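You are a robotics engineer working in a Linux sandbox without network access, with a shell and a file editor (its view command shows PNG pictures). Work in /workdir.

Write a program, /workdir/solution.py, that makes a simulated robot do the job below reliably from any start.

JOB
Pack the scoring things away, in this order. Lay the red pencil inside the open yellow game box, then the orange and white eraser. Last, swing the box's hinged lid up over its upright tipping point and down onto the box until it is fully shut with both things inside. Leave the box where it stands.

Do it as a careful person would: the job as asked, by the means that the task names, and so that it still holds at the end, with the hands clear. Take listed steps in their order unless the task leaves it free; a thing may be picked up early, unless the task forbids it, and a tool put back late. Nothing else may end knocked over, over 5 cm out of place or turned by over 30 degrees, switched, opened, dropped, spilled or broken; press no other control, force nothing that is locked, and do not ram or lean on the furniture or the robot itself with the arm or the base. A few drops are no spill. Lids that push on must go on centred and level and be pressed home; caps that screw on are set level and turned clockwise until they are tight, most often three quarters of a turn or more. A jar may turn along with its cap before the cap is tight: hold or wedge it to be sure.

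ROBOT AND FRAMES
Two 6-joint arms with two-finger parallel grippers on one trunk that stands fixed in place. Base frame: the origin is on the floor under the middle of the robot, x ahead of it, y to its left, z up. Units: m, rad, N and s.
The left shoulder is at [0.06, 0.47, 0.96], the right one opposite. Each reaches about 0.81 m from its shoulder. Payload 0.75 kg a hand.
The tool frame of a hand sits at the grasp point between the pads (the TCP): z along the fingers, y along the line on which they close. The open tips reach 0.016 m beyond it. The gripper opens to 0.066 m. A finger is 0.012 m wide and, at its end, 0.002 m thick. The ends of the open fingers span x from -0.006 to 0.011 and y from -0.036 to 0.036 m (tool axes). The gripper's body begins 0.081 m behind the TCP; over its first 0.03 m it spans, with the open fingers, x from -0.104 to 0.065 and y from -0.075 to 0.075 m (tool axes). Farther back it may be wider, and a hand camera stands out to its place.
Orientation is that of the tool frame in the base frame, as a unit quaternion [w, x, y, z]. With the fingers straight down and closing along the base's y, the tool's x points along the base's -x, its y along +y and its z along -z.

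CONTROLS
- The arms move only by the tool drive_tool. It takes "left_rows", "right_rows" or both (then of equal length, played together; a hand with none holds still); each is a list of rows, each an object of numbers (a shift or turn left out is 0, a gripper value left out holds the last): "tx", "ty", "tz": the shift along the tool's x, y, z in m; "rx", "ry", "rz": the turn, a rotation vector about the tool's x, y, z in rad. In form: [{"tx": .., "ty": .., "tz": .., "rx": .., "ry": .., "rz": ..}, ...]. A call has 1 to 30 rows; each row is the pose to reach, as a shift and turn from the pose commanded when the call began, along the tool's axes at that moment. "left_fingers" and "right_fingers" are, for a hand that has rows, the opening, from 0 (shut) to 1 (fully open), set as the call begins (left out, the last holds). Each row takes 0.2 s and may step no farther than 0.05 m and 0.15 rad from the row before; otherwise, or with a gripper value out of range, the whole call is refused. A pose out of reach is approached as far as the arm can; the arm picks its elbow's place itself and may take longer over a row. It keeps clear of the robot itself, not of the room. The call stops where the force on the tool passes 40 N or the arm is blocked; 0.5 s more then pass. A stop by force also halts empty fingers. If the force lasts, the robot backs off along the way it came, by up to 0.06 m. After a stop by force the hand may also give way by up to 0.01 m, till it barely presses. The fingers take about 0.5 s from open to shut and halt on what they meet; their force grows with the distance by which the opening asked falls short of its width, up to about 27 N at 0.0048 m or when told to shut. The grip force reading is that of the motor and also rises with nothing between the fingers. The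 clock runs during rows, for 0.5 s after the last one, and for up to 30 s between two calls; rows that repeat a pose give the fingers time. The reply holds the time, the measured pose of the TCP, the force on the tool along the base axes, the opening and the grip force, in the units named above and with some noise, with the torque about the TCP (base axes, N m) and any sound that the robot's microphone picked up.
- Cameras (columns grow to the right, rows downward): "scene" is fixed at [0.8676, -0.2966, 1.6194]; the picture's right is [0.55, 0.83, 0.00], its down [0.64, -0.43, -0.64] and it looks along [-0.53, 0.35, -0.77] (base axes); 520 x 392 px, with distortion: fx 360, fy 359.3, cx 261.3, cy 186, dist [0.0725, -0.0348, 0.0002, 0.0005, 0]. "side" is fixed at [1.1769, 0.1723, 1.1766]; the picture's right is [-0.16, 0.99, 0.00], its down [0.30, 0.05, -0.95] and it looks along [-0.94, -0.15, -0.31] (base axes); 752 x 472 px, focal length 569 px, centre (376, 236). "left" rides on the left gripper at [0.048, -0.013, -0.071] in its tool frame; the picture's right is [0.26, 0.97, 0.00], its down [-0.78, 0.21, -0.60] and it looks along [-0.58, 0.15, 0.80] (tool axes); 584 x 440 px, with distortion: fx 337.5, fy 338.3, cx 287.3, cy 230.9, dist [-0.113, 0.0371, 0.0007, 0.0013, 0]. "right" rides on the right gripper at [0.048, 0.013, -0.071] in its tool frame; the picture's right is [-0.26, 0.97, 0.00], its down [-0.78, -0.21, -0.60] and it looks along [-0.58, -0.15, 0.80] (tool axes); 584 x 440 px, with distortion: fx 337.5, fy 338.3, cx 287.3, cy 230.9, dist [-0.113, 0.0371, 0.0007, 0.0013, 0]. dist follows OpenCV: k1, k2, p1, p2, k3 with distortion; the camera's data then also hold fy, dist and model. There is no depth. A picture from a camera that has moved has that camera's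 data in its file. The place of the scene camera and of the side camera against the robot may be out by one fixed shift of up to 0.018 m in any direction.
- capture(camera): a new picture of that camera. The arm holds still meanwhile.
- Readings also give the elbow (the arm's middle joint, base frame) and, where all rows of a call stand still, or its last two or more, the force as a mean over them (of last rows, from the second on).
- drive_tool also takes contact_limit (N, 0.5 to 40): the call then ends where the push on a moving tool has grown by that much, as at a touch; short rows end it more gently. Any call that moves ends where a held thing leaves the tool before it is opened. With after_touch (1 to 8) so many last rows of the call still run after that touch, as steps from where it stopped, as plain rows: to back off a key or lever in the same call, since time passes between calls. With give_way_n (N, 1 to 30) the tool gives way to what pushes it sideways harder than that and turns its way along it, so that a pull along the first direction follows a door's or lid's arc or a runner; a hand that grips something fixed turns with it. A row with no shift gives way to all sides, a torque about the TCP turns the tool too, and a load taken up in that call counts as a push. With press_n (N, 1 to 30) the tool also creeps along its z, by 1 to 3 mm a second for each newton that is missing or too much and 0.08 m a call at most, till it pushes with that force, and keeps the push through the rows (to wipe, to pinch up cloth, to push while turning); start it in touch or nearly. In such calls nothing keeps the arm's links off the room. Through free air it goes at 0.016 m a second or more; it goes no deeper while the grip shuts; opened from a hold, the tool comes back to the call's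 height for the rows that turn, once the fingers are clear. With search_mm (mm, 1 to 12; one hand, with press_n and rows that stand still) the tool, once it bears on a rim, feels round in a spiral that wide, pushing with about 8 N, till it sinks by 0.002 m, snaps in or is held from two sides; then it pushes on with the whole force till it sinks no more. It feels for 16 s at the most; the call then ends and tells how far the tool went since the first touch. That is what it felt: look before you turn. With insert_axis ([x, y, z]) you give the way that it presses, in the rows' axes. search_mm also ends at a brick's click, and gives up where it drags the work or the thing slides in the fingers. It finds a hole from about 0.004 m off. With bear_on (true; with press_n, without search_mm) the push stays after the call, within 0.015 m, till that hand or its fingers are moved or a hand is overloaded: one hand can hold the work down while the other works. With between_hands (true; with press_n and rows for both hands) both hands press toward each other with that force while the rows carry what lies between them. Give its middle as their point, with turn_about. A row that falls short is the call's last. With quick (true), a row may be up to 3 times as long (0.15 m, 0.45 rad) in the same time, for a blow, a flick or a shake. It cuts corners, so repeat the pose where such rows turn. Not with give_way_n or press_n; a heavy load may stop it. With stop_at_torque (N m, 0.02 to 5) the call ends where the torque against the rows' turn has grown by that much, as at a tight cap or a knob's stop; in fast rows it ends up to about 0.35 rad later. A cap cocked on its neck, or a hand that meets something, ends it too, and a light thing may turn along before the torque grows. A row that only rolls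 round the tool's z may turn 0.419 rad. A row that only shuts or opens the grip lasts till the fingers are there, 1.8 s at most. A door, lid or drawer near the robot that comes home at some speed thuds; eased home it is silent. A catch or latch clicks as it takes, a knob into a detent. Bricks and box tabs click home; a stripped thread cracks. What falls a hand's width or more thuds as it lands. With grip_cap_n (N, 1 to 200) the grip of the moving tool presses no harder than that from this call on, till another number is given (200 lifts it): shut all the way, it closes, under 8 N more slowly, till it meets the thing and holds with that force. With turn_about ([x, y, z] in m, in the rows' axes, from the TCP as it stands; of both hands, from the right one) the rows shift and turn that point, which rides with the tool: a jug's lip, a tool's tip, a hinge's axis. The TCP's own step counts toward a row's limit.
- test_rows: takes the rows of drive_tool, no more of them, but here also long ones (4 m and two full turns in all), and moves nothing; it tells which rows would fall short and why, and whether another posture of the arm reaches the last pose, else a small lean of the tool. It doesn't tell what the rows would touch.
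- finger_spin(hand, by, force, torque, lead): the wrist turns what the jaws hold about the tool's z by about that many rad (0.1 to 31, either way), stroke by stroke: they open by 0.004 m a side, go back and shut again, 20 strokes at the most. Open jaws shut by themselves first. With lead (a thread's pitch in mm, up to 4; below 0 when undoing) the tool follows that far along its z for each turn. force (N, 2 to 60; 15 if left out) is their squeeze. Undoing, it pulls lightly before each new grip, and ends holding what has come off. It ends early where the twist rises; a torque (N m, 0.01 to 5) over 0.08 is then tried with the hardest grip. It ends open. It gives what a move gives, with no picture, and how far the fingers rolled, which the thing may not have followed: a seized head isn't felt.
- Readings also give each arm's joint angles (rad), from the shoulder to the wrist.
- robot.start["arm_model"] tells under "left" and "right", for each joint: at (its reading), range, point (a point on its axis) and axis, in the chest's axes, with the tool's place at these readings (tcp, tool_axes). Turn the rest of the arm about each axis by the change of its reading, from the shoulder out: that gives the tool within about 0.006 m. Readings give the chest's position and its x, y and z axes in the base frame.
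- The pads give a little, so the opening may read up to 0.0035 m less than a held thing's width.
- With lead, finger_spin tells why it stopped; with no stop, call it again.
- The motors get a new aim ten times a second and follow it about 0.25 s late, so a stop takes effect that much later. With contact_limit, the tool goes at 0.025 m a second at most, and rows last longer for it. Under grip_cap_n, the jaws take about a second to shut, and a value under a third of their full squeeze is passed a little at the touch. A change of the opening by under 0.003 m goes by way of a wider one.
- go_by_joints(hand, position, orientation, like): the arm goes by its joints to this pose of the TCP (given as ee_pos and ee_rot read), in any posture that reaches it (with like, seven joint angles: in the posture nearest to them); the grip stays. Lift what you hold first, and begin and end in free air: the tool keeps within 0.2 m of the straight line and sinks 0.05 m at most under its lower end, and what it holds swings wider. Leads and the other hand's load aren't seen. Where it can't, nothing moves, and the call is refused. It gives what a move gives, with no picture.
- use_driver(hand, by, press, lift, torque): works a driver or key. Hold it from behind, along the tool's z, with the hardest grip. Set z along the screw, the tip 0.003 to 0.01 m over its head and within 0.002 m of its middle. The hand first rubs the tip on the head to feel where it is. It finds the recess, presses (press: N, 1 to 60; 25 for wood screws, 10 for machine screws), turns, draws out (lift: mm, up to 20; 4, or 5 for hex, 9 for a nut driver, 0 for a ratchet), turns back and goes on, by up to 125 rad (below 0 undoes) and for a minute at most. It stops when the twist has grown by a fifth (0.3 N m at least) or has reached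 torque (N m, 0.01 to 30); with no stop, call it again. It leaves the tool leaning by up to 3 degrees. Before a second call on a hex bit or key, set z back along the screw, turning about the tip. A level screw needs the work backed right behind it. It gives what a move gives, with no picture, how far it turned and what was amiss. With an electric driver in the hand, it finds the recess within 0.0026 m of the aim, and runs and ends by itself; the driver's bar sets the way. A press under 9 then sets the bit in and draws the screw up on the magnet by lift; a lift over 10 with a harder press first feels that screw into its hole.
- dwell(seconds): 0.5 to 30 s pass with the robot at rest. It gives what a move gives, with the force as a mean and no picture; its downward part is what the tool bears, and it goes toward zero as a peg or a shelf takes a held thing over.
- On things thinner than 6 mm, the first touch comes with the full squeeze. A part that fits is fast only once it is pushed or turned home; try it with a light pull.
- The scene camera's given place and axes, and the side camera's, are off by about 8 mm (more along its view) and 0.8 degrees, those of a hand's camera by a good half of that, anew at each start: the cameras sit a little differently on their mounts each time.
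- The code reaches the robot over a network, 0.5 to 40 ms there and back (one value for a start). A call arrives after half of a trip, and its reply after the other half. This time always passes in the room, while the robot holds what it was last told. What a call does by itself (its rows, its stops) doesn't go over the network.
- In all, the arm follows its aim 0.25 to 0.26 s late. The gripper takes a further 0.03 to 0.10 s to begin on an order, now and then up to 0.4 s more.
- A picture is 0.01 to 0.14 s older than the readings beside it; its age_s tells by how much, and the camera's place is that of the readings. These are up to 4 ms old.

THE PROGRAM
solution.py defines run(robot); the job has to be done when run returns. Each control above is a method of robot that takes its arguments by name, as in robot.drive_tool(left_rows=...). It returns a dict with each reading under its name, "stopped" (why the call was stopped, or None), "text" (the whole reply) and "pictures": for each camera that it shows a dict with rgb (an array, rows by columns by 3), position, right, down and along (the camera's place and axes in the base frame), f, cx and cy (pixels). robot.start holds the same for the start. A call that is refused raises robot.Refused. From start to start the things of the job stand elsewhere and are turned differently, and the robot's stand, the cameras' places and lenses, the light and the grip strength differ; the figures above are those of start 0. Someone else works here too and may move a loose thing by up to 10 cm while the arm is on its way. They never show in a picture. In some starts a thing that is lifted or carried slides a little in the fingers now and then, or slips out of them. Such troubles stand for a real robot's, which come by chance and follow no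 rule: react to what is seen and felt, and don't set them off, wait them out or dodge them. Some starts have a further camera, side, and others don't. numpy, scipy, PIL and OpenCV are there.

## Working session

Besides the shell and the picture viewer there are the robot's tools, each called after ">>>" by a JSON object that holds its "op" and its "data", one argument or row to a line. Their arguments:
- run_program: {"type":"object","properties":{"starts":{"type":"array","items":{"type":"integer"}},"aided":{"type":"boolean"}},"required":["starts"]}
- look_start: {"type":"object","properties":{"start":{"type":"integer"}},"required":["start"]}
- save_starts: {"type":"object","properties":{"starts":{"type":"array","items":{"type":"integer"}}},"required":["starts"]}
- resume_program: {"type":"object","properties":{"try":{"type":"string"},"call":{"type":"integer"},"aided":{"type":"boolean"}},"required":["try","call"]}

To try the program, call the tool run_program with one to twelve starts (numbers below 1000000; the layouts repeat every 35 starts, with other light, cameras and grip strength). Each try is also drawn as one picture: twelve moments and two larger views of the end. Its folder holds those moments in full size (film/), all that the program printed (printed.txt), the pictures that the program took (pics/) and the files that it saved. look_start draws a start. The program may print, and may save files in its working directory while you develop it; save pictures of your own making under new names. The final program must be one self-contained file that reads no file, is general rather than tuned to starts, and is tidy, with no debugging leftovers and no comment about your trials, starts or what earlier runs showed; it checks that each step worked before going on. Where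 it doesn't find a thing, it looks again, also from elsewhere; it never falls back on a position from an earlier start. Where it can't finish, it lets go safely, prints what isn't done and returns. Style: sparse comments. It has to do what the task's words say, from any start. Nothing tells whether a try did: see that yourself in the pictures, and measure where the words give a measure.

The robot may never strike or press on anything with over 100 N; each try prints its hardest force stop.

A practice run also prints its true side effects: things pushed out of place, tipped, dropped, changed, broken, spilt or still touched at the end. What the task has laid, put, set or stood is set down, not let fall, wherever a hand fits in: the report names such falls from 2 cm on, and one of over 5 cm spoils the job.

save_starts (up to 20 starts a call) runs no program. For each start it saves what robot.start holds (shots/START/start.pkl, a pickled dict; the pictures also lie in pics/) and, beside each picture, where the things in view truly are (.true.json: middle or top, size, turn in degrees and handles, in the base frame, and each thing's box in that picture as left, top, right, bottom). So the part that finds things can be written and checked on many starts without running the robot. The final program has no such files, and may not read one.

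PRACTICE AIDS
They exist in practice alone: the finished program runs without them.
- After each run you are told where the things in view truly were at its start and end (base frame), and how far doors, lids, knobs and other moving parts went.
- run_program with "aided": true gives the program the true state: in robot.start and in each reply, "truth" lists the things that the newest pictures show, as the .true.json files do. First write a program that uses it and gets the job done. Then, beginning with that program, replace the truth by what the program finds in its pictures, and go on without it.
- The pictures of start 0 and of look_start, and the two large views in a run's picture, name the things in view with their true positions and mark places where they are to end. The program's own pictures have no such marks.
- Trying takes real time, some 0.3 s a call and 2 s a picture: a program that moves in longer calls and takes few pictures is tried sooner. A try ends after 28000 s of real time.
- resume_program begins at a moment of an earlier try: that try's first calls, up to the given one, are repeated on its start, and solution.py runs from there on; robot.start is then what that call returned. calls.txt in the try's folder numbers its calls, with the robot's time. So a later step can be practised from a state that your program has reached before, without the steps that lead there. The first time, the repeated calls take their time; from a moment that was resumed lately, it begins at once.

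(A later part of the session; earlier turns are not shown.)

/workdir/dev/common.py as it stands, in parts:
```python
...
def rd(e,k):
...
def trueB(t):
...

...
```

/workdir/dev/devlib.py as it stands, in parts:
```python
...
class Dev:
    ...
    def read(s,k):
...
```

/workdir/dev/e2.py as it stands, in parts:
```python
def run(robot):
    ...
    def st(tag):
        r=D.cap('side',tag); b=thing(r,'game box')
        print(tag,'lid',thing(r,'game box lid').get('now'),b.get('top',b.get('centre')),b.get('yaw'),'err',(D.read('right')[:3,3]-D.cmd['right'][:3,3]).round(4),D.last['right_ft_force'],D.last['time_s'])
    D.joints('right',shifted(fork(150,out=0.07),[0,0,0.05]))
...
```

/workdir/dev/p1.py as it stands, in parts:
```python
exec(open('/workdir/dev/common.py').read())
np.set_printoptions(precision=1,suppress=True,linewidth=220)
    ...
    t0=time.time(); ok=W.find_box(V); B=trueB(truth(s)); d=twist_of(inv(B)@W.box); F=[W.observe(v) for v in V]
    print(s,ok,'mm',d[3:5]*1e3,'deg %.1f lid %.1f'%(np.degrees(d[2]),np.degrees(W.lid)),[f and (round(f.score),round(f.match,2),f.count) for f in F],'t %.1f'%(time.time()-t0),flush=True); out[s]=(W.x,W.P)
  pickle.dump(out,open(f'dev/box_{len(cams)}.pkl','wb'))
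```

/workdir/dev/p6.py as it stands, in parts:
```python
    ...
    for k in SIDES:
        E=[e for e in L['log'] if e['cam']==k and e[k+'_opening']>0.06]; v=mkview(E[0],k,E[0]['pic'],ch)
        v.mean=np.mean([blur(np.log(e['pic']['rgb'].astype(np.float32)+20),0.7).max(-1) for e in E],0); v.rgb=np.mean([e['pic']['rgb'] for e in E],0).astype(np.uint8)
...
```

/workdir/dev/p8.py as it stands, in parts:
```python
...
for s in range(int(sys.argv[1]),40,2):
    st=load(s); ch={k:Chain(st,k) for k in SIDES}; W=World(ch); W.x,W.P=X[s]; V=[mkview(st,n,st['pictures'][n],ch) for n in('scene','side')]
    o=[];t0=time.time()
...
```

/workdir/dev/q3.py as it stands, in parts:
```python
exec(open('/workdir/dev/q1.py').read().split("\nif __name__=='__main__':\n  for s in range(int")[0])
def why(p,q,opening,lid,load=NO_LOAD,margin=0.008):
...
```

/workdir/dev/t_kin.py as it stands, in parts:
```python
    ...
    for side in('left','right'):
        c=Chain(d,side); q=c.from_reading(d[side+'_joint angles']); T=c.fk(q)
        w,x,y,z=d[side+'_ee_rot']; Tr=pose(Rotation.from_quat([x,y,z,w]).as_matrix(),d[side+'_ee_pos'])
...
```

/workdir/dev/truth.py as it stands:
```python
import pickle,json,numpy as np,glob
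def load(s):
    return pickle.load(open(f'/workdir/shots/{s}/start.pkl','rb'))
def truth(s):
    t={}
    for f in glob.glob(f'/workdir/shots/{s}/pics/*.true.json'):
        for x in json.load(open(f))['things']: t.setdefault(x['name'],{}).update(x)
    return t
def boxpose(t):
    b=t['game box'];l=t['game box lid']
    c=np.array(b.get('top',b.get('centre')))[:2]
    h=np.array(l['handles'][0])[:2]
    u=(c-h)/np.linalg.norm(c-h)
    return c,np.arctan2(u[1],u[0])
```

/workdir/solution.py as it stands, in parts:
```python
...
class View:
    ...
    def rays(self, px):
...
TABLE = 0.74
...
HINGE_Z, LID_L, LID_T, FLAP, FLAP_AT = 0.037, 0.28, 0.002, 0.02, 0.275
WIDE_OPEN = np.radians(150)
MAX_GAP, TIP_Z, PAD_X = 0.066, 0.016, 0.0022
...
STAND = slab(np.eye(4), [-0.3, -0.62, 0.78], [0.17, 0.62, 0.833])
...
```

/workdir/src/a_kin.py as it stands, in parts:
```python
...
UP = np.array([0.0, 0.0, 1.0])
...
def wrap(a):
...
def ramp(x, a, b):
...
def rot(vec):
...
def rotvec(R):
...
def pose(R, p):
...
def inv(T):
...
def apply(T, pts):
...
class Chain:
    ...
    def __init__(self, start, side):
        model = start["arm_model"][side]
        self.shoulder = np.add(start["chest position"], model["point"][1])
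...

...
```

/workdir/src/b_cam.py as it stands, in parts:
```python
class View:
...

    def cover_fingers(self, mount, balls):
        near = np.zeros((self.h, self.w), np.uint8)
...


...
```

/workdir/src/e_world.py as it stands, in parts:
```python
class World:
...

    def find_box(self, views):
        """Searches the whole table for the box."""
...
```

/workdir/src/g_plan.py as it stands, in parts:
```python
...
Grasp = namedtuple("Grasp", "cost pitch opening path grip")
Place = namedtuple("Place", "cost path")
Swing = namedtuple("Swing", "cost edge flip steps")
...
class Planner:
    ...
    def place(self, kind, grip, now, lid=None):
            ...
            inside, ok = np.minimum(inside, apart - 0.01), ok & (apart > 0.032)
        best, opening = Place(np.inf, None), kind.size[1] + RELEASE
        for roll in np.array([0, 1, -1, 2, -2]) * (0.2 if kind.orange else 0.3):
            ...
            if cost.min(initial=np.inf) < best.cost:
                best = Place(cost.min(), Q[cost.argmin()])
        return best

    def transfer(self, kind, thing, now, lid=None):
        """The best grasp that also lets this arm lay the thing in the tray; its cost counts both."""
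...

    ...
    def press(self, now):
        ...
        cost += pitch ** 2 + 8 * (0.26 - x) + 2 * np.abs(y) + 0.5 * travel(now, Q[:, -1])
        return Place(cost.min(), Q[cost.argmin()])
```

View /workdir/dev/z.png

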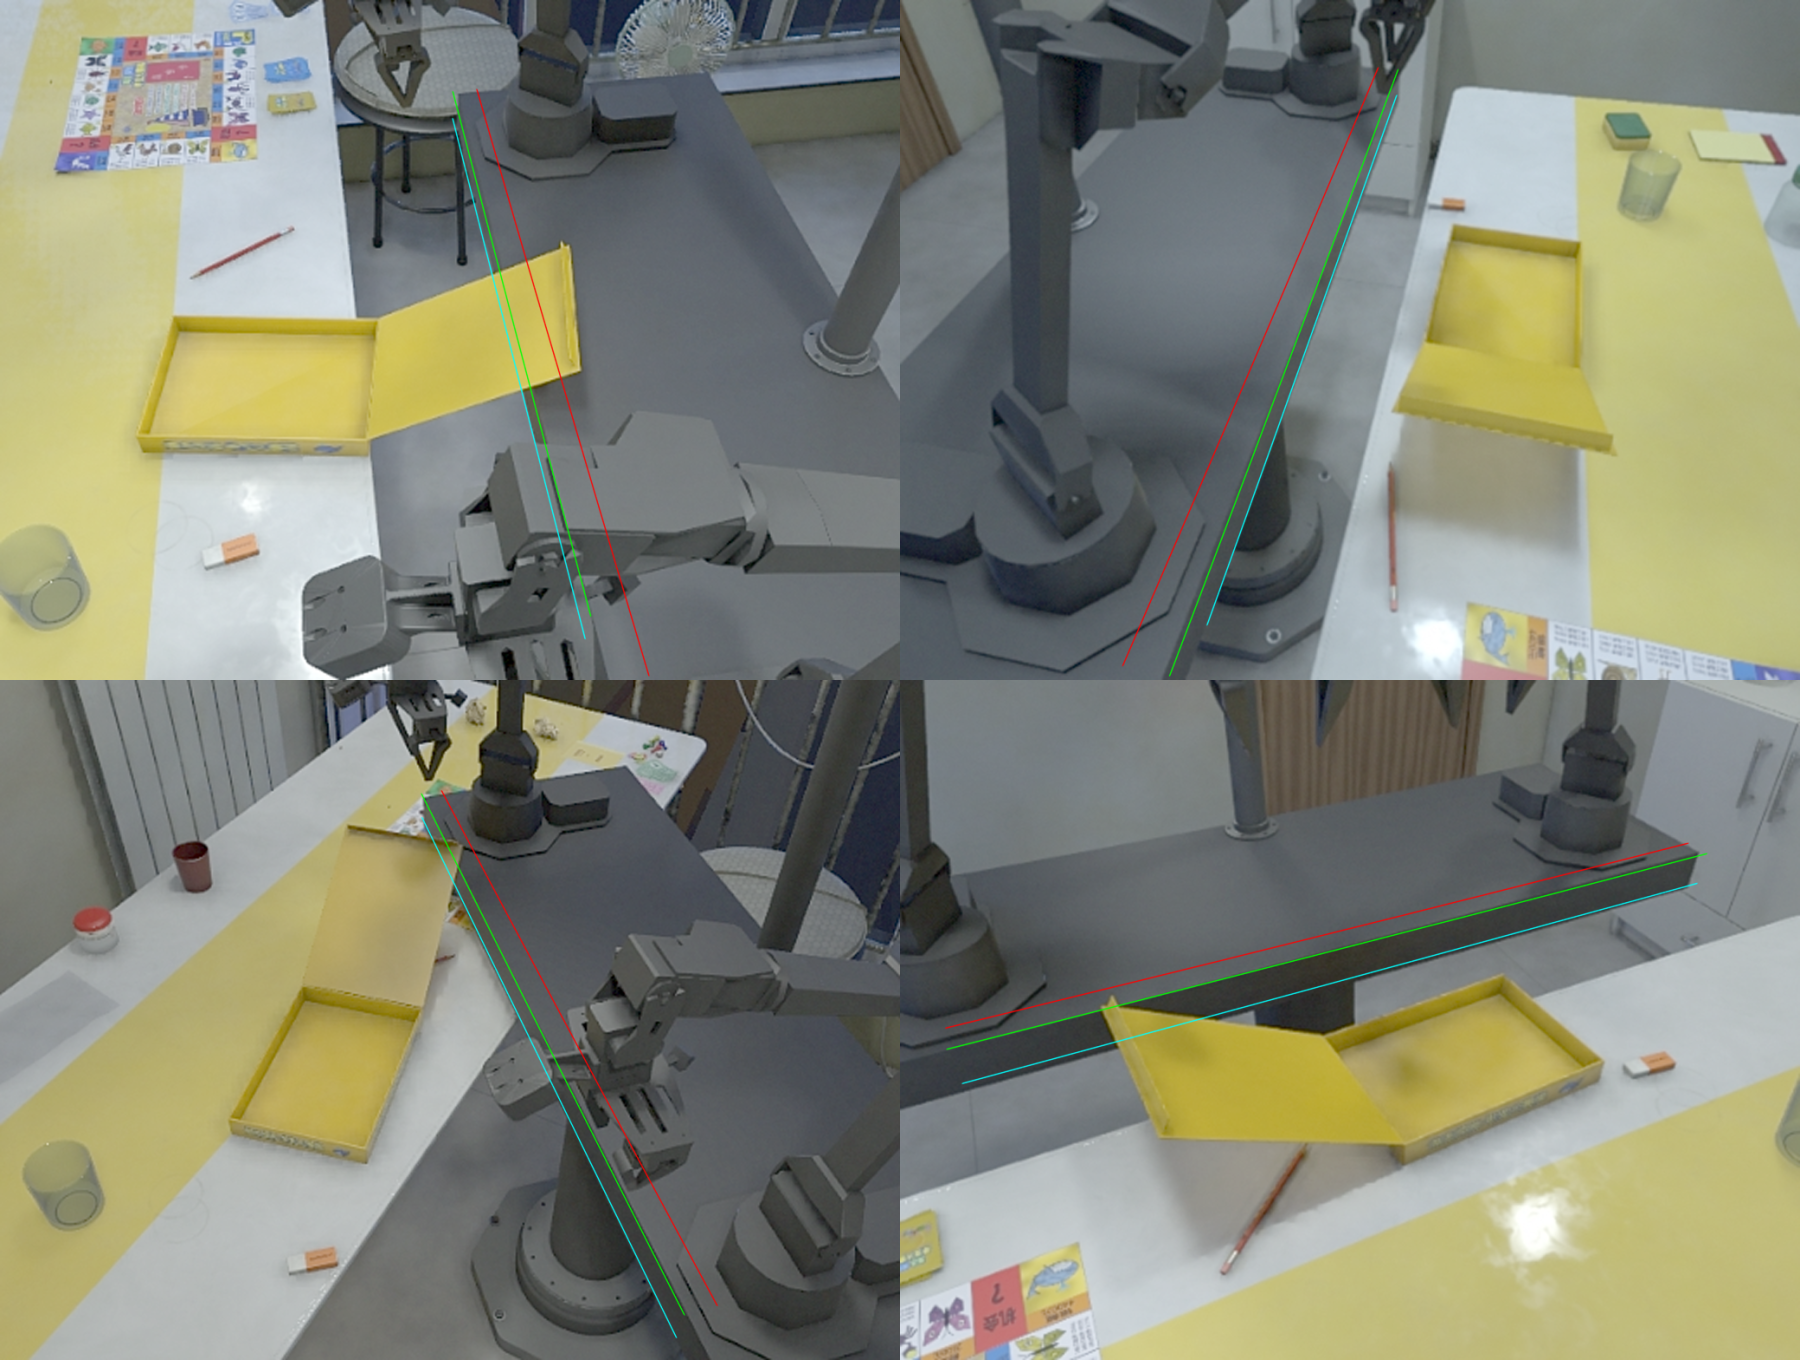

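```bash
cd /workdir; python3 - <<'E'
p='src/g_plan.py'; s=open(p).read()
def rep(a,b):
    global s
    assert s.count(a)==1,(s.count(a),a); s=s.replace(a,b)
rep('''    def transfer(self''','''    def aside(self, kind, grip, origin, now):
        """A spot on the table, farther out, from where the held thing can be taken to the wide open box."""
        x, y, yaw = combinations(np.arange(0, 0.3, 0.03), np.arange(-0.21, 0.22, 0.03), np.arange(0, 2 * np.pi, np.pi / 6))
        spots = flat(origin[0] + x, origin[1] + y, yaw, TABLE)
        T = shifted((spots @ inv(grip))[:, None], np.linspace(0, CARRY, 3)[:, None] * UP)
        opening, load = kind.size[1] + RELEASE, thing_balls(kind, grip)
        Q, cost = self.rate_lines(T, opening, load=load)
        cost += self.rate(standing(spots[:, :3, :3] @ DOWN, spots[:, :3, 3], 0), MAX_GAP, margin=0.03, lid=WIDE_OPEN)[1]
        cost += 6 * np.hypot(x, y) + travel(now, Q[:, -1])
        cost[(np.abs(y) > x + 0.02) | (inside_by(spots[:, :3, 3], self.world.box) > -0.06)] = np.inf
        best = Place(np.inf, None, None)
        for i in np.argsort(cost)[:24:3]:
            if cost[i] + 1 < best.cost:
                onward = min(Planner(self.world, side).transfer(kind, spots[i], now, WIDE_OPEN).cost for side in SIDES)
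                if cost[i] + onward < best.cost:
                    best = Place(cost[i] + onward, Q[i], spots[i])
        return best

    def transfer(self''')
rep('"cost path")','"cost path spot")')
rep("best, opening = Place(np.inf, None), kind","best, opening = Place(np.inf, None, None), kind")
rep("best = Place(cost.min(), Q[cost.argmin()])","best = Place(cost.min(), Q[cost.argmin()], spots[ok][cost.argmin()])")
rep("        return Place(cost.min(), Q[cost.argmin()])\n","        return Place(cost.min(), Q[cost.argmin()], G[cost.argmin()])\n")
open(p,'w').write(s)
p='src/e_world.py'; s=open(p).read()
s=s[:s.index('    def find_box')]+'''    def try_out(self, views, slots, guesses, sigmas):
        """Keeps the guess at the box's state that fits the pictures best. Returns whether any fits."""
        x, P = self.x, self.P
        best = 40, x, P
        for guess in guesses:
            self.x, self.P = x.copy(), P.copy()
            self.set_box(slots, guess, sigmas)
            score = sum(fit.score for fit in (self.observe(view, 2) for view in views) if fit)
            if score > best[0]:
                best = score, self.x, self.P
        _, self.x, self.P = best
        for view in views:
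            view.T = self.camera(view, self.x)
        return self.x is not x

    def find_box(self, views):
        for view in views:
            view.T = self.camera(view, self.x)
        return self.try_out(views, [0, 1, 2], box_candidates(views, self.lid, 6), [0.012, 0.012, 0.05])

    def find_lid(self, views):
        return self.try_out(views, [3], np.r_[self.lid, np.linspace(0, WIDE_OPEN, 14)], 0.07)
'''
open(p,'w').write(s)
E
cat > src/m_arm.py <<'E'


class Setback(Exception):
    """A step did not work; it may be tried again."""


class Arm:
    """Moves one arm along joint paths, aiming ahead of its sag and friction."""

    def __init__(self, robot, readings, world, side):
        self.robot, self.readings, self.world, self.side = robot, readings, world, side
        self.chain, self.plan = world.chains[side], Planner(world, side)
        self.home = np.array([0.3 * SIDES[side], -0.34, 1.585, 0, 1.6, 0])
        self.way, q = np.zeros(6), self.read_joints()
        self.aim = self.chain.fk(q + 0.45 * self.lead(q))

    def get(self, name):
        return self.readings[f"{self.side}_{name}"]

    def read_pose(self):
        w, x, y, z = self.get("ee_rot")
        return pose(Rotation.from_quat([x, y, z, w]).as_matrix(), self.get("ee_pos"))

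    def read_joints(self):
        q = self.chain.from_reading(self.get("joint angles"))
        return self.chain.ik(self.read_pose())[0] if q[4] > 0.1 else q

    def joints(self):
        return self.read_joints() + self.world.offsets(self.side)

    def tool(self):
        return self.chain.fk(self.joints())

    def tip_height(self):
        balls = finger_balls(self.get("opening"))
        return (apply(self.tool(), balls[:, :3])[:, 2] - balls[:, 3]).min()

    def lead(self, q):
        load = self.chain.gravity(q)
        friction = np.array([2.6, 7, 8, 3, 3.6, 3.6]) + np.array([0, 1.65, 0, 0, 0, 0]) * load
        return 1e-3 * (0.9 * friction * self.way - np.array([0, 3.15, 1.9, 11, 3, 0]) * load)

    def send(self, aims, opening=None):
        options = {} if opening is None else {f"{self.side}_fingers": float(min(opening / MAX_GAP, 1))}
        for i in range(0, len(aims), 30):
            steps = inv(self.aim) @ np.array(aims[i:i + 30])
            rows = [dict(zip(("tx", "ty", "tz", "rx", "ry", "rz"), map(float, np.r_[D[:3, 3], rotvec(D[:3, :3])])))
                    for D in steps]
            reply = self.robot.drive_tool(**{f"{self.side}_rows": rows}, **options)
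            self.readings.update(reply)
            self.aim = self.aim @ steps[-1]
            if reply["stopped"] or gap(self.aim, self.read_pose())[0] > 0.05:
                self.aim = self.read_pose()
                raise Setback(reply["stopped"] or f"the {self.side} arm fell short")

    def follow(self, path, pace=0.012, opening=None):
        """Runs through postures at so many metres a row (one number, or one for each posture)."""
        Q = np.vstack([self.read_joints(), path - self.world.offsets(self.side)])
        shifts = np.linalg.norm(np.diff(self.chain.fk(Q)[:, :3, 3], axis=0), axis=1)
        rows = np.r_[0, np.cumsum(np.maximum(shifts, np.abs(np.diff(Q, axis=0)).max(1) / 3.5) / pace + 1e-9)]
        speeds = np.r_[1, np.full(int(rows[-1]), 2), 1]
        at = np.cumsum(speeds) / speeds.sum() * rows[-1]
        aims, before = [self.aim], Q[0]
        for q in np.stack([np.interp(at, rows, c) for c in Q.T], 1):
            turned = np.abs(q - before) > 0.0015
            self.way, before = np.where(turned, np.sign(q - before), self.way), np.where(turned, q, before)
            aim = self.chain.fk(q + self.lead(q))
            parts = int(max(np.divide(gap(aims[-1], aim), [0.048, 0.145]))) + 1
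            aims += list(between(aims[-1], aim, np.arange(1, parts + 1) / parts))
        self.send(aims[1:] + aims[-1:], opening)

    def line(self, T, pace=0.012):
        self.follow(self.chain.ik(between(self.tool(), T, np.linspace(0, 1, 6)[1:]))[0], pace)

    def go(self, goal, load=NO_LOAD):
        path = self.plan.route(self.joints(), goal, self.get("opening"), load)
        if path is None:
            raise Setback(f"the {self.side} arm has no free path")
        room = self.plan.room(path, self.get("opening"), load)
        self.follow(path, 0.014 + 0.026 * ramp(np.minimum(room.spare, room.tips - 0.025), 0.005, 0.07))

    def park(self):
        if travel(self.joints(), self.home) > 0.05:
            self.go(self.home)

    def fingers(self, opening, rows=2):
        self.send([self.aim] * rows, opening)

    def touch_down(self, floor, press=0.0):
        """Lowers the hand in short steps until it bears on something, then eases off. Returns the height reached."""
        heights, forces = [], []
        while self.tip_height() > floor - 0.014 and len(heights) < 40:
            self.send([shifted(self.aim, -0.002 * UP)] * 2)
            heights.append(self.read_pose()[2, 3])
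            forces.append(self.get("ft_force")[2])
            for n in (2, 3, 4):
                if len(heights) > n and heights[-n - 1] - heights[-1] < 0.0015:
                    if forces[-1] - forces[-n - 1] > (3.5 if n < 4 else 1.5) + press:
                        height = self.tip_height()
                        self.send([shifted(self.aim, 0.002 * n * UP)] * 2)
                        return height
        raise Setback("the hand met nothing under it")
E
cat > src/n_job.py <<'E'


class Job:
    def __init__(self, robot):
        self.robot, self.readings = robot, dict(robot.start)
        self.world = World({side: Chain(robot.start, side) for side in SIDES})
        self.arms = {side: Arm(robot, self.readings, self.world, side) for side in SIDES}
        self.views = {name: self.masked(name, pic) for name, pic in robot.start["pictures"].items()}
        self.cells = level_grid(np.array([0.5, 0, TABLE + 0.005]), (0.27, 0.54), 0.045).reshape(-1, 3)
        self.last_seen, self.mirages = {}, []

    def masked(self, name, pic):
        view = View(name, pic, self.arms[name].read_joints() if name in SIDES else None)
        for side, arm in self.arms.items():
            (T, elbow, wrist), opening = arm.chain.links(arm.read_joints()), arm.get("opening")
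            if side == name:
                view.cover_fingers(inv(T) @ view.given, finger_balls(opening))
            else:
                hand = np.r_[finger_balls(opening), body_balls(side, opening)]
                limbs, thick = limb_balls(arm.chain, elbow, wrist)
                view.cover_balls(np.r_[apply(T, hand[:, :3]), limbs], np.r_[hand[:, 3] + 0.005, thick])
        return view

    def picture(self, name):
        self.views[name] = self.masked(name, self.robot.capture(camera=name)["pictures"][name])
        return self.views[name]

    def fixed_pictures(self):
        return [self.picture(name) for name in self.views if name not in SIDES]

    def use(self, side):
        for other, arm in self.arms.items():
            if other != side:
                arm.park()
        return self.arms.get(side)

    def box_marks(self):
        return apply(self.world.box, box_outline(self.world.lid, 3)[0] + 0.006 * UP)

    def look(self, targets, weights, reach, side=None):
        """Takes a hand's picture that shows the targets, and some of the box to tie it to."""
        marks = self.box_marks()
        targets, weights = np.r_[targets, marks], np.r_[weights / np.sum(weights), np.full(len(marks), 0.4 / len(marks))]
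        options = {s: arm.plan.vantage(self.views[s], arm.joints(), arm.get("opening"), targets, weights, reach)
                   for s, arm in self.arms.items() if side in (s, None)}
        side = max(options, key=lambda s: options[s][1] + 0.3 * SIDES[s] * np.average(targets[:, 1], weights=weights))
        if options[side][0] is None:
            raise Setback("there is no place to look from")
        self.use(side).go(options[side][0])
        view = self.picture(side)
        self.world.observe(view)
        return view

    def look_at(self, kind, thing, side=None):
        ends = apply(thing, [[x * kind.size[0] / 2, 0, 0.008] for x in np.linspace(-1.2, 1.2, 7)])
        a = np.linspace(0, 2 * np.pi, 10, endpoint=False)
        around = thing[:3, 3] + np.c_[0.13 * np.cos(a), 0.13 * np.sin(a), 0 * a + 0.04]
        return self.look(np.r_[ends, around], np.r_[np.full(7, 1.0), np.full(10, 0.2)], (0.22, 0.36), side)

    def find_box(self):
        for arm in self.arms.values():
            arm.follow(arm.home[None], 0.04)
        if not self.world.find_box(self.fixed_pictures()):
            raise Setback("the box is not in sight")

    def believed(self, kind, view):
        """The picture's sightings, less trusted out of reach and where a closer look showed nothing."""
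        found = []
        for s in sightings(self.world, view, kind):
            doubt = 0.25 * sum(k == kind and gap(T, s.pose)[0] < 0.04 for k, T in self.mirages)
            far = min(np.linalg.norm(arm.chain.shoulder[:2] - s.pose[:2, 3]) for arm in self.arms.values())
            found.append(s._replace(score=s.score - doubt - ramp(far, 0.68, 0.85)))
        return sorted((s for s in found if s.score > 0.25), key=lambda s: -s.score)

    def locate(self, kind):
        """Finds the thing and confirms it from close by; None if it is nowhere in sight."""
        unseen = np.exp(-4 * np.abs(inside_by(self.cells, self.world.box) + 0.08))
        leads, visited, asked = [], [], False
        if kind in self.last_seen:
            leads.append(Sighting(self.last_seen[kind], 2, 1))
        for _ in range(10):
            if not leads and not asked:
                self.use(None)
                asked, views = True, self.fixed_pictures()
                for view in views:
                    self.world.observe(view)
                    unseen *= 1 - 0.9 * sight(self.world, view, self.cells, view.T) ** 0.25
                found = [s for view in views for s in self.believed(kind, view)]
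                leads = [s._replace(score=sum(o.score for o in found if gap(s.pose, o.pose)[0] < 0.06)) for s in found]
            if leads:
                visited.append(max(leads, key=lambda s: s.score).pose)
                view = self.look_at(kind, visited[-1])
            else:
                view = self.look(self.cells, unseen ** 2, (0.28, 0.45))
            unseen *= 1 - 0.9 * sight(self.world, view, self.cells, view.T) ** 0.5
            found = self.believed(kind, view)
            if found and found[0].score > 0.5 and found[0].seen > 0.6 and gap(found[0].pose, view.T)[0] < 0.45:
                self.last_seen[kind] = found[0].pose
                return found[0].pose
            leads = [s for s in leads + found if sum(gap(s.pose, T)[0] < 0.05 for T in visited) < 1 + (s.score > 0.45 and s.score < 1)]
        return None

    def in_tray(self, kind, thing):
        ends = apply(thing, [[x * (kind.size[0] / 2 - 0.008), 0, 0] for x in (-1, 1)])
        return inside_by(ends, self.world.box).min() > 0.002

    def choose(self, kind, thing):
        """Lid angle, side and grasp for the next move: into the tray if that can be, or else just out of the way."""
        lids = {self.world.lid: 0, PROPPED if self.world.lid > 2.2 else WIDE_OPEN: 1.8}
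        best = np.inf, None, None, None
        for direct in (True, False):
            for lid, extra in lids.items():
                for side, arm in self.arms.items():
                    if extra + 1 < best[0]:
                        grasps = [arm.plan.transfer(kind, thing, arm.joints(), lid)] if direct else arm.plan.grasps(kind, thing, lid)
                        if grasps and grasps[0].cost + extra < best[0]:
                            best = grasps[0].cost + extra, lid, side, grasps[0]
            if best[0] < np.inf:
                return best[1:]
        raise Setback(f"no hand can get at the {kind.name}")

    def pick(self, arm, kind, thing, grasp):
        """Pinches the thing after a last look from just above it. Returns its pose in the hand."""
        arm.fingers(grasp.opening, 1)
        arm.go(grasp.path[-1])
        view = self.picture(arm.side)
        self.world.observe(view)
        near = sightings(self.world, view, kind, thing[:3, 3], (0.17, 0.17))
        if not near:
            self.mirages.append((kind, thing))
            raise Setback(f"the {kind.name} is not under the hand")
        self.last_seen[kind] = near[0].pose
        D = inv(thing) @ near[0].pose
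        along, across, turn = D[0, 3], D[1, 3], wrap(2 * np.arctan2(D[1, 0], D[0, 0])) / 2
        if abs(along) > 0.035 or abs(across) > 0.022 or abs(turn) > 0.4:
            raise Setback(f"the {kind.name} has moved")
        line = thing @ flat(along if kind.orange else 0, across, turn, 0) @ inv(thing) @ arm.chain.fk(grasp.path)
        path, cost = arm.plan.rate_lines(line[None], grasp.opening, margin=0.002)
        if cost[0] == np.inf:
            raise Setback(f"there is no room to grip the {kind.name}")
        arm.follow(path[0, -1:])
        arm.follow(path[0, :0:-1], 0.008)
        self.settle(arm, thing[2, 3])
        arm.fingers(0, 4)
        if not kind.held[0] < arm.get("opening") < kind.held[1]:
            raise Setback(f"the fingers missed the {kind.name}")
        arm.follow(path[0, 1:], 0.008)
        return grasp.grip

    def settle(self, arm, floor):
        height = arm.touch_down(floor)
        if abs(height - floor) < 0.007:
            self.world.correct(self.world.tip_slope(arm.side, arm.joints())[2:], np.array([floor - height]), 0.002)
        return height - floor

    def lay(self, arm, kind, thing, grip):
        """Carries the held thing to the tray, or to a spot on the way, and sets it down. Returns whether it is the tray."""
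        place = arm.plan.place(kind, grip, arm.joints())
        final = place.cost < np.inf
        if not final:
            place = arm.plan.aside(kind, grip, thing[:3, 3], arm.joints())
        if place.cost == np.inf:
            raise Setback(f"there is nowhere to lay the {kind.name}")
        arm.go(place.path[-1], thing_balls(kind, grip))
        if arm.get("opening") < kind.held[0]:
            raise Setback(f"the {kind.name} slipped out")
        self.last_seen[kind] = place.spot
        low = arm.chain.fk(place.path[0])
        arm.line(shifted(low, 0.013 * UP), 0.01)
        if arm.get("opening") < kind.held[0]:
            raise Setback(f"the {kind.name} slipped out")
        self.release(arm, place.spot[2, 3])
        return final

    def release(self, arm, floor):
        arm.touch_down(floor)
        lift = abs(arm.tool()[2, 1]) * RELEASE / 2
        arm.send([shifted(arm.aim, lift * UP)] * 3, arm.get("opening") + RELEASE + 0.002)
        self.rise(arm)

    def rise(self, arm):
        """Lifts the fingers clear of the table, straight up or back along themselves."""
        T, height = arm.tool(), TABLE + HOVER + 0.01 - arm.tip_height()
        if height > 0.005:
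            ends = [shifted(T, height * way) for way in (UP, T[:3, 2] / min(T[2, 2], -0.5))]
            spare = arm.plan.room(arm.chain.ik(np.array(ends))[0], arm.get("opening")).spare
            arm.line(ends[int(spare[1] > spare[0] + 0.003 and spare[0] < 0.01)])

    def recover(self):
        """Sets down what a hand holds and draws the fingers up."""
        for arm in self.arms.values():
            if arm.get("grasp_force") > 8 and arm.get("opening") > 0.002:
                self.release(arm, ground(self.world, arm.tool()[:3, 3]))
            self.rise(arm)

    def pack(self, kind):
        laid = kind in self.world.laid
        self.world.laid.pop(kind, None)
        for attempt in range(12):
            try:
                thing = self.locate(kind)
                if thing is None:
                    self.swing(PROPPED if self.world.lid > 2.2 else WIDE_OPEN)
                    continue
                if self.in_tray(kind, thing) and (laid or attempt > 8):
                    self.world.laid[kind] = thing
                    return
                lid, side, grasp = self.choose(kind, thing)
                laid = False
                if lid != self.world.lid:
                    self.swing(lid)
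                    continue
                arm = self.use(side)
                laid = self.lay(arm, kind, thing, self.pick(arm, kind, thing, grasp))
            except Setback as trouble:
                print(f"{kind.name}: {trouble}")
                self.recover()
        raise Setback(f"the {kind.name} is not in the box")

    def best_swing(self, end):
        plans = {side: arm.plan.swing(min(self.world.lid, WIDE_OPEN), end) for side, arm in self.arms.items()}
        side = min(plans, key=lambda s: plans[s].cost)
        return side, plans[side]

    def swing(self, end):
        """Leads the lid to an angle (0: down to the rim) with the open fingers astride its side edge."""
        side, plan = self.best_swing(end)
        if plan.cost < np.inf:
            hand = apply(self.world.box @ fork(plan.edge, plan.flip, *plan.steps[[0, -1]].T)[0], [[0, 0, 0], [0, 0, -0.1], [0, 0, -0.2]])
            under = np.c_[hand.reshape(-1, 3)[:, :2], np.full(6, TABLE + 0.05)]
            targets = np.r_[under, self.box_marks()]
            self.look(targets, np.r_[np.full(6, 4), np.ones(len(targets) - 6)], (0.35, 0.5), side)
            side, plan = self.best_swing(end)
        if plan.cost == np.inf:
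            raise Setback("no hand can lead the lid")
        arm, steps = self.use(side), plan.steps

        def at(step, **options):
            T, opening = fork(plan.edge, plan.flip, *np.transpose(step), **options)
            return arm.chain.ik(self.world.box @ T)[0], np.max(opening)

        arm.fingers(at(steps[0])[1] + 0.012, 1)
        arm.go(at(steps[0], out=np.array(1.0))[0])
        self.world.observe(self.picture(side))
        steps[0, 0] = self.world.lid
        arm.follow(at(steps[0], out=np.ones(1))[0])
        arm.follow(at(steps[0], out=np.linspace(1, 0, 6))[0], 0.01)
        carry = 1 if not end else -1 if end == PROPPED else 0
        for i in range(0, len(steps) - 1, 3):
            s = np.linspace(i, min(i + 3, len(steps) - 1), 10)
            piece = np.stack([np.interp(s, range(len(steps)), c) for c in steps.T], 1)
            path, opening = at(piece, carry=carry * ramp(s, len(steps) - 3, len(steps) - 1))
            arm.follow(path, 0.016, opening)
            self.world.set_box([3], piece[-1, 0], 0.05)
        if end:
            arm.follow(at(steps[-1:])[0], 0.006, at(steps[-1])[1] + 0.008)
            arm.follow(at(steps[-1], out=np.linspace(0, 1, 6))[0], 0.01)
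        else:
            bite = np.r_[np.linspace(BITE, 0, 5), 0, 0]
            last = np.c_[lowest_angle(*steps[-1, 1:], bite), np.tile(steps[-1, 1:], (7, 1))]
            arm.follow(at(last, bite=bite, carry=1, out=np.r_[np.zeros(5), 0.3, 0.6])[0], 0.004)
        self.world.set_box([3], end if end > 1.3 else 0, 0.05)
        self.find_lid()

    def find_lid(self):
        self.world.loosen(0.003, 0.015)
        self.world.find_lid(self.fixed_pictures())

    def shut(self):
        for _ in range(5):
            try:
                if self.world.lid > 0.25:
                    ends = (0, PROPPED, 0.25, 0.35, 0.5) if self.world.lid > 2.2 else (0, 0.25, 0.35, 0.5)
                    self.swing(next((end for end in ends if self.best_swing(end)[1].cost < np.inf), 0))
                elif self.press():
                    return
            except Setback as trouble:
                print(f"lid: {trouble}")
                self.recover()
                self.find_lid()
        raise Setback("the lid is not shut")

    def press(self):
        """Presses the lid home. Returns whether it then looks shut."""
        spots = {side: arm.plan.press(arm.joints()) for side, arm in self.arms.items()}
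        side = min(spots, key=lambda s: spots[s].cost)
        if spots[side].cost == np.inf:
            raise Setback("no hand reaches the lid")
        arm, path = self.use(side), spots[side].path
        arm.go(path[-1])
        arm.fingers(0, 1)
        arm.follow(path[::-1], 0.008)
        height = arm.touch_down(TABLE + HINGE_Z, 2) - TABLE - HINGE_Z
        arm.follow(path, 0.015)
        arm.fingers(MAX_GAP, 1)
        self.world.loosen(lid=0.03)
        self.look(self.box_marks(), np.ones(len(self.box_marks())), (0.3, 0.42), side)
        return height < 0.008 and self.world.lid < 0.03


def run(robot):
    job = Job(robot)
    steps = [("finding the box", job.find_box), ("the pencil", lambda: job.pack(PENCIL)),
             ("the eraser", lambda: job.pack(ERASER)), ("the lid", job.shut)]
    try:
        while steps:
            steps[0][1]()
            steps.pop(0)
    except (Setback, robot.Refused) as trouble:
        print(f"Not done: {', '.join(name for name, _ in steps)} ({trouble}).")
    try:
        job.recover()
        job.use(None)
    except (Setback, robot.Refused) as trouble:
        print(f"The hands are not parked ({trouble}).")
E
cat > dev/wrap.py <<'E'


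import os, pickle, sys, threading, time, traceback
_run = run
class Spy:
    def __init__(s, robot):
        s.r, s.start, s.Refused = robot, robot.start, robot.Refused
        s.last = {k: v for k, v in robot.start.items() if k not in ('pictures', 'arm_model')}
        s.log, s.moves, s.busy, s.job, s.n = [], [], None, None, 0
        threading.Thread(target=s.watch, daemon=True).start()
    def watch(s):
        while True:
            threading.Event().wait(5)
            if s.busy and time.time() - s.busy > 240:
                print('WATCHDOG', flush=True); os._exit(3)
    def call(s, name, **kw):
        s.busy = time.time(); r = getattr(s.r, name)(**kw); s.busy = None; s.n += 1
        s.last.update({k: v for k, v in r.items() if k != 'pictures'}); return r
    def drive_tool(s, **kw):
        r = s.call('drive_tool', **kw); side = 'left' if 'left_rows' in kw else 'right'
        who = [f.name for f in traceback.extract_stack()[-5:-1]]
        s.moves.append(dict(n=s.n, side=side, who=who, rows=len(kw[side + '_rows']), r={k: v for k, v in r.items() if k not in ('pictures', 'text')}, aim=s.job.arms[side].aim.copy(), last=kw[side + '_rows'][-1]))
        for l in r['text'].split('\n'):
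            if 'heard' in l or 'short' in l or 'stopped' in l: print('   #%d' % s.n, '/'.join(who), l[:300])
        return r
    def capture(s, camera):
        r = s.call('capture', camera=camera); e = dict(s.last); e['pic'] = dict(r['pictures'][camera]); e['cam'] = camera
        e['tag'] = '/'.join(f.name for f in traceback.extract_stack()[-5:-2]); e['file'] = 'c%03d.png' % len(s.log); e['n'] = s.n
        W = s.job.world; e['x'], e['P'], e['laid'] = W.x.copy(), W.P.copy(), {k.name: v for k, v in W.laid.items()}
        cv2.imwrite(e['file'], e['pic'].pop('rgb')[:, :, ::-1]); s.log.append(e); return r
def _show(x):
    if isinstance(x, np.ndarray) and x.shape == (4, 4): return '(%.3f %.3f %.3f %.0f)' % (*x[:3, 3], np.degrees(np.arctan2(x[1, 0], x[0, 0])))
    if isinstance(x, Kind): return x.name
    if isinstance(x, Arm): return x.side
    if isinstance(x, View): return x.name
    if isinstance(x, Grasp): return 'grasp(c%.2f pitch %.0f open %.3f)' % (x.cost, np.degrees(x.pitch), x.opening)
    if isinstance(x, Place): return 'place(c%.2f %s)' % (x.cost, _show(x.spot))
    if isinstance(x, Swing): return 'swing(c%.2f e%d f%d %s)' % (x.cost, x.edge, x.flip, '' if x.steps is None else np.round(x.steps[[0, -1]], 2).tolist())
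    if isinstance(x, Fit): return 'fit(%.0f %.2f n%d)' % x[:3]
    if isinstance(x, Sighting): return '%s s%.2f v%.2f' % (_show(x.pose), x.score, x.seen)
    if isinstance(x, (list, tuple)): return '[' + ', '.join(map(_show, x)) + ']'
    if isinstance(x, np.ndarray): return 'arr' if x.size > 8 else str(np.round(x, 3).tolist())
    if isinstance(x, float): return '%.4f' % x
    return str(x)
def run(robot):
    spy = Spy(robot); quiet = [0]
    def trace(owner, name, inner=True):
        f = owner[name] if isinstance(owner, dict) else getattr(owner, name); skip = 0 if isinstance(owner, dict) else 1
        def g(*a, **k):
            quiet[0] += not inner
            try: r = f(*a, **k)
            finally: quiet[0] -= not inner
            if not quiet[0]:
                W = spy.job.world; x = ' box %.3f %.3f %.1f lid %.1f c%03d' % (*W.x[:2], *np.degrees(W.x[2:4]), len(spy.log) - 1) if owner is World else ''
                print('#%d t%.0f' % (spy.n, spy.last['time_s']), name, _show([v for v in a[skip:] if not isinstance(v, World)]), '->', _show(r), x, flush=True)
            return r
        if isinstance(owner, dict): owner[name] = g
        else: setattr(owner, name, g)
    init = Job.__init__
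    def keep(self, r): spy.job = self; init(self, r)
    Job.__init__ = keep
    for n in ('locate', 'pick', 'settle', 'lay', 'swing', 'press', 'best_swing', 'believed'): trace(Job, n, n != 'believed')
    trace(Job, 'choose', False); trace(World, 'observe'); trace(World, 'find_box', False); trace(World, 'find_lid', False)
    trace(Planner, 'place'); trace(Planner, 'aside', False); trace(Arm, 'touch_down'); trace(globals(), 'sightings')
    try: _run(spy)
    except Exception: traceback.print_exc(file=sys.stdout)
    print('END t', spy.last['time_s'], 'calls', spy.n, 'pics', len(spy.log), 'cpu %.0f' % time.process_time())
    pickle.dump({'start': {k: v for k, v in robot.start.items() if k != 'pictures'}, 'log': spy.log, 'moves': spy.moves}, open('log.pkl', 'wb'))
E
cat > dev/mock.py <<'E'
exec(open('/workdir/dev/common.py').read())
import copy,os
class Mock:
    class Refused(Exception): pass
    def __init__(s,n,seed=0):
        s.start=load(n); s.st={k:v for k,v in s.start.items() if k not in('pictures','arm_model')}; t=truth(n); s.B=trueB(t); s.lid=WIDE_OPEN
        s.ch={k:Chain(s.start,k) for k in SIDES}; s.cmd={k:rd(s.st,k) for k in SIDES}; s.T=dict(s.cmd); s.held={}; s.want={k:MAX_GAP for k in SIDES}
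        s.th={k:flat(*t[k.name]['centre'][:2],np.radians(t[k.name]['yaw']),TABLE) for k in(PENCIL,ERASER)}
        s.cam={k:View(k,p) for k,p in s.start['pictures'].items()}; s.mount={k:inv(s.cmd[k])@s.cam[k].given for k in SIDES}; s.rng=np.random.default_rng(seed); s.worst={}
    def note(s,k,v):
        if v<s.worst.get(k,9): s.worst[k]=round(float(v),4)
    def drive_tool(s,**kw):
        k='left' if 'left_rows' in kw else 'right'; rows=kw[k+'_rows']; assert 0<len(rows)<=30; prev=np.eye(4); C=s.cmd[k]; c=s.ch[k]
        if k+'_fingers' in kw: assert 0<=kw[k+'_fingers']<=1; s.want[k]=kw[k+'_fingers']*MAX_GAP
        op=s.want[k]
        if k in s.held and op>s.held[k][0].size[1]:
            kind,g=s.held.pop(k); T=s.T[k]@g; z=TABLE+FLOOR*(inside_by(T[:3,3],s.B)>0); s.note('-drop',z-T[2,3]); s.th[kind]=flat(*T[:2,3],np.arctan2(T[1,0],T[0,0]),z)
        for kind,T in s.th.items():
            b=apply(inv(s.T[k]),thing_balls(kind,T)[:,:3])
            if k not in s.held and op<0.002 and ((abs(b[:,0])<0.015)&(abs(b[:,1])<s.st[k+'_opening']/2)&(abs(b[:,2]-0.01)<0.009)).any(): s.held[k]=kind,inv(s.T[k])@T
        if k in s.held: op=s.held[k][0].size[1]-0.002
        for r in rows:
            D=pose(rot(np.array([r['rx'],r['ry'],r['rz']])),[r['tx'],r['ty'],r['tz']]); d,a=gap(prev,D); assert d<=0.05 and a<=0.15,(d,a); prev=D
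            q,sl=c.ik(C@D); s.note('slack',sl); q=q+1e-3*np.array([0,3.15,1.9,11,3,0])*c.gravity(q); goal=c.fk(q)
            for T in between(s.T[k],goal,np.linspace(0,1,7)[1:]):
                fb=finger_balls(op); P=apply(T,fb[:,:3]); ins=inside_by(P,s.B)>0; fl=TABLE+ins*(FLOOR if s.lid>0.01 else HINGE_Z); pen=max(0,(fl-P[:,2]+fb[:,3]).max()); T=shifted(T,pen*UP); P=P+pen*UP
                if s.lid>0.01:
                    dist=lambda a:(slab_distance(P,lid_slabs(s.B,a)[0])-fb[:,3]).min()
                    if dist(s.lid)<0:
                        s.lid=next((a for d in np.arange(0.004,0.3,0.004) for a in(s.lid-d,s.lid+d) if dist(a)>0),s.lid); s.note('-over',WIDE_OPEN-s.lid)
                    while (0<s.lid<1.2 and dist(s.lid-0.004)>0): s.lid=max(0,s.lid-0.004)
                    while (1.95<s.lid<WIDE_OPEN and dist(s.lid+0.004)>0): s.lid=min(WIDE_OPEN,s.lid+0.004)
                    s.note('tipwall',(wall_distance(P,s.B)-fb[:,3]).min())
                b=body_balls(k,op); _,el,wr=c.links(q); lb,lr=limb_balls(c,el,wr); PB=np.r_[apply(T,b[:,:3]),lb]; R=np.r_[b[:,3],lr]
                s.note('body',(np.min([wall_distance(PB,s.B),PB[:,2]-TABLE]+[slab_distance(PB,x) for x in lid_slabs(s.B,s.lid)+[STAND]],0)-R).min())
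                if k in s.held:
                    lb=thing_balls(s.held[k][0],T@s.held[k][1]); s.note('load',(np.min([wall_distance(lb[:,:3],s.B)]+[slab_distance(lb[:,:3],x) for x in lid_slabs(s.B,s.lid)],0)-lb[:,3]).min()); s.note('-carry',TABLE-(T@s.held[k][1])[2,3])
            s.T[k]=T
        s.cmd[k]=C@D; x,y,z,w=Rotation.from_matrix(T[:3,:3]).as_quat(); q=c.ik(T)[0]*c.sign
        if k in s.held: s.th[s.held[k][0]]=T@s.held[k][1]
        s.st.update({k+'_ee_pos':T[:3,3].tolist(),k+'_ee_rot':[w,x,y,z],k+'_joint angles':np.insert(q,2,0).tolist(),k+'_opening':op,k+'_grasp_force':25. if s.want[k]<0.002 else 0.,k+'_ft_force':[0,0,5+1800*pen],'time_s':s.st['time_s']+0.2*len(rows)+0.5,'stopped':None,'text':''})
        return dict(s.st)
    def capture(s,camera):
        v=s.cam[camera]; T=s.T[camera]@s.mount[camera] if camera in SIDES else v.given
        if not hasattr(v,'rays'):
            g=np.stack(np.meshgrid(np.arange(v.w),np.arange(v.h)),-1).reshape(-1,1,2).astype(np.float32)
            v.rays=np.c_[cv2.undistortPoints(g,np.array([[v.f[0],0,v.c[0]],[0,v.f[1],v.c[1]],[0,0,1]]),v.dist)[:,0],np.ones(len(g))].astype(np.float32)
        S=[(slab(np.eye(4),[0.2,-1,0.7],[1.1,1,TABLE]),(190,190,195)),(STAND,(60,60,60)),(slab(s.B,[0,-.1,0],[.28,.1,FLOOR]),(225,185,80))]
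        S+=[(x,(200,160,30)) for x in wall_slabs(s.B)+lid_slabs(s.B,s.lid)]
        S+=[(slab(s.th[PENCIL],[-.085,-.0037,0],[.073,.0037,.007]),(170,40,35)),(slab(s.th[ERASER],[-.02,-.011,0],[.02,.011,.012]),(230,120,50)),(slab(s.th[ERASER],[-.025,-.0105,0],[.037,.0105,.0115]),(230,230,230))]
        depth=np.full(len(v.rays),9,np.float32); im=np.full((len(v.rays),3),90.)
        for (M,h),col in S:
            o=apply(inv(M),T[:3,3]).astype(np.float32); d=(M[:3,:3].T@T[:3,:3]).astype(np.float32)@v.rays.T+1e-12; h=h.astype(np.float32)
            a,b=(-h-o)[:,None]/d,(h-o)[:,None]/d; lo=np.minimum(a,b); e=lo.max(0); hit=(e<np.maximum(a,b).min(0))&(e>0)&(e<depth); depth[hit]=e[hit]
            im[hit]=np.array(col)*(0.65+0.35*np.abs(np.array([.4,.15,.9])@M[:3,:3]))[lo[:,hit].argmax(0)][:,None]
        im=blur(im.reshape(v.h,v.w,3),0.7)+s.rng.normal(size=(v.h,v.w,3))*1.5
        p=dict(s.start['pictures'][camera]); p.update(rgb=np.clip(im,0,255).astype(np.uint8),position=T[:3,3].tolist(),right=T[:3,0].tolist(),down=T[:3,1].tolist(),along=T[:3,2].tolist())
        return {'pictures':{camera:p},'stopped':None,'text':''}
    def report(s):
        return 'lid %.1f'%np.degrees(s.lid),{k.name:round(float(inside_by(thing_balls(k,T)[:,:3],s.B).min()),3) for k,T in s.th.items()},s.worst
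if __name__=='__main__':
    exec(open('/workdir/dev/wrap.py').read()); n=int(sys.argv[1]); os.makedirs(f'/tmp/mock{n}',exist_ok=True); os.chdir(f'/tmp/mock{n}')
    m=Mock(n); run(m); print('RESULT',n,*m.report())
E
export OMP_NUM_THREADS=1; time python3 dev/mock.py 0 2>&1 | cut -c1-220
```

```text
#4 t5 find_box [[scene, side]] -> True  box 0.319 -0.073 356.3 lid 149.5 c001
#6 t5 observe [scene] -> fit(217 0.87 n383)  box 0.319 -0.074 356.2 lid 149.3 c003
#6 t5 observe [side] -> fit(197 0.77 n418)  box 0.319 -0.074 356.2 lid 149.5 c003
#6 t5 believed [pencil, scene] -> [(0.506 -0.292 0.740 90) s1.00 v1.00] 
#6 t5 believed [pencil, side] -> [(0.503 -0.298 0.740 88) s0.99 v1.00] 
#8 t9 observe [right] -> fit(104 0.81 n208)  box 0.327 -0.073 356.4 lid 149.6 c004
#8 t9 believed [pencil, right] -> [(0.514 -0.294 0.740 90) s0.89 v0.89] 
#8 t9 locate [pencil] -> (0.514 -0.294 0.740 90) 
#8 t9 choose [pencil, (0.514 -0.294 0.740 90)] -> [2.6102, right, grasp(c0.77 pitch -0 open 0.036)] 
#12 t19 observe [right] -> None  box 0.327 -0.073 356.4 lid 149.6 c005
#12 t19 sightings [right, pencil, [0.514, -0.294, 0.74], [0.1700, 0.1700]] -> [(0.523 -0.292 0.740 90) s0.82 v0.82, (0.521 -0.306 0.744 90) s0.54 v0.55] 
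#18 t25 touch_down [0.7400] -> 0.7403 
#18 t25 settle [right, 0.7400] -> 0.0003 
#20 t29 pick [right, pencil, (0.514 -0.294 0.740 90), grasp(c0.77 pitch -0 open 0.036)] -> (0.002 0.000 0.016 180) 
#20 t29 place [pencil, (0.002 0.000 0.016 180), [0.365, 0.699, 1.414, -0.003, 1.016, -1.204]] -> place(c0.44 (0.464 -0.126 0.744 176)) 
#26 t40 touch_down [0.7440] -> 0.7441 
#28 t43 lay [right, pencil, (0.514 -0.294 0.740 90), (0.002 0.000 0.016 180)] -> True 
#30 t45 observe [right] -> fit(107 0.90 n179)  box 0.330 -0.073 356.3 lid 149.6 c006
#30 t45 believed [pencil, right] -> [(0.451 -0.124 0.744 176) s0.84 v0.86] 
#30 t45 locate [pencil] -> (0.451 -0.124 0.744 176) 
#34 t53 observe [scene] -> fit(216 0.87 n383)  box 0.330 -0.073 356.3 lid 149.5 c008
#34 t53 observe [side] -> fit(197 0.77 n418)  box 0.330 -0.073 356.3 lid 149.6 c008
#34 t53 believed [eraser, scene] -> [(0.539 0.095 0.740 52) s0.98 v1.00] 
#34 t53 believed [eraser, side] -> [(0.538 0.093 0.740 -136) s0.83 v1.00] 
#37 t62 observe [left] -> fit(118 0.84 n218)  box 0.331 -0.073 356.3 lid 149.6 c009
#37 t62 believed [eraser, left] -> [(0.539 0.093 0.740 54) s0.93 v1.00] 
#37 t62 locate [eraser] -> (0.539 0.093 0.740 54) 
#37 t62 choose [eraser, (0.539 0.093 0.740 54)] -> [2.6112, left, grasp(c3.07 pitch -0 open 0.050)] 
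#41 t71 observe [left] -> None  box 0.331 -0.073 356.3 lid 149.6 c010
#41 t71 sightings [left, eraser, [0.539, 0.093, 0.74], [0.1700, 0.1700]] -> [(0.544 0.096 0.740 54) s0.91 v1.00] 
#47 t78 touch_down [0.7400] -> 0.7407 
#47 t78 settle [left, 0.7400] -> 0.0007 
#49 t81 pick [left, eraser, (0.539 0.093 0.740 54), grasp(c3.07 pitch -0 open 0.050)] -> (0.002 0.001 0.021 -180) 
#49 t81 place [eraser, (0.002 0.001 0.021 -180), [-0.655, 0.987, 0.833, 0.004, 1.133, -1.597]] -> place(c1.73 (0.422 -0.057 0.744 -4)) 
#55 t91 touch_down [0.7440] -> 0.7442 
#57 t93 lay [left, eraser, (0.539 0.093 0.740 54), (0.002 0.001 0.021 -180)] -> True 
#60 t103 observe [right] -> fit(109 0.83 n206)  box 0.333 -0.074 356.4 lid 149.7 c011
#60 t103 believed [eraser, right] -> [(0.414 -0.061 0.744 176) s0.91 v0.96] 
#60 t103 locate [eraser] -> (0.414 -0.061 0.744 176) 
#60 t103 best_swing [0] -> [right, swing(c0.94 e-1 f-1 [[2.61, 0.35, -0.49, 0.24], [0.09, 0.63, 0.24, 0.24]])] 
#60 t103 best_swing [0] -> [right, swing(c0.94 e-1 f-1 [[2.61, 0.35, -0.49, 0.24], [0.09, 0.63, 0.24, 0.24]])] 
#62 t106 observe [right] -> fit(135 0.81 n266)  box 0.334 -0.073 356.4 lid 149.8 c012
#62 t106 best_swing [0] -> [right, swing(c0.92 e-1 f-1 [[2.61, 0.35, -0.49, 0.24], [0.09, 0.63, 0.24, 0.24]])] 
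#65 t112 observe [right] -> fit(56 0.83 n108)  box 0.335 -0.074 356.5 lid 149.8 c013
lid: the right arm fell short
#73 t132 find_lid [[scene, side]] -> True  box 0.336 -0.073 356.4 lid 25.7 c015
#73 t132 best_swing [0] -> [right, swing(c0.84 e-1 f1 [[0.45, 0.77, -0.24, 0.2], [0.1, 0.77, 0.0, 0.24]])] 
#73 t132 best_swing [0] -> [right, swing(c0.84 e-1 f1 [[0.45, 0.77, -0.24, 0.2], [0.1, 0.77, 0.0, 0.24]])] 
#75 t135 observe [right] -> None  box 0.336 -0.073 356.4 lid 25.7 c016
#75 t135 best_swing [0] -> [right, swing(c0.84 e-1 f1 [[0.45, 0.77, -0.24, 0.2], [0.1, 0.77, 0.0, 0.24]])] 
#78 t141 observe [right] -> None  box 0.336 -0.073 356.4 lid 25.7 c017
#84 t152 find_lid [[scene, side]] -> True  box 0.337 -0.074 356.6 lid -4.6 c019
#84 t152 swing [0] -> None 
#97 t167 touch_down [0.7770, 2] -> 0.7780 
#102 t180 observe [right] -> fit(92 0.73 n219)  box 0.337 -0.073 356.6 lid -0.5 c020
#102 t180 press [] -> True 
END t 186.0000000000001 calls 103 pics 21 cpu 33
RESULT 0 lid 0.0 {'pencil': 0.042, 'eraser': 0.048} {'slack': 0.137, 'tipwall': 0.0041, 'body': 0.0205, 'load': 0.0011, '-carry': -0.0578, '-drop': -0.0021, '-over': 0.004}
real	0m32.748s
user	0m32.326s
sys	0m0.375s
```

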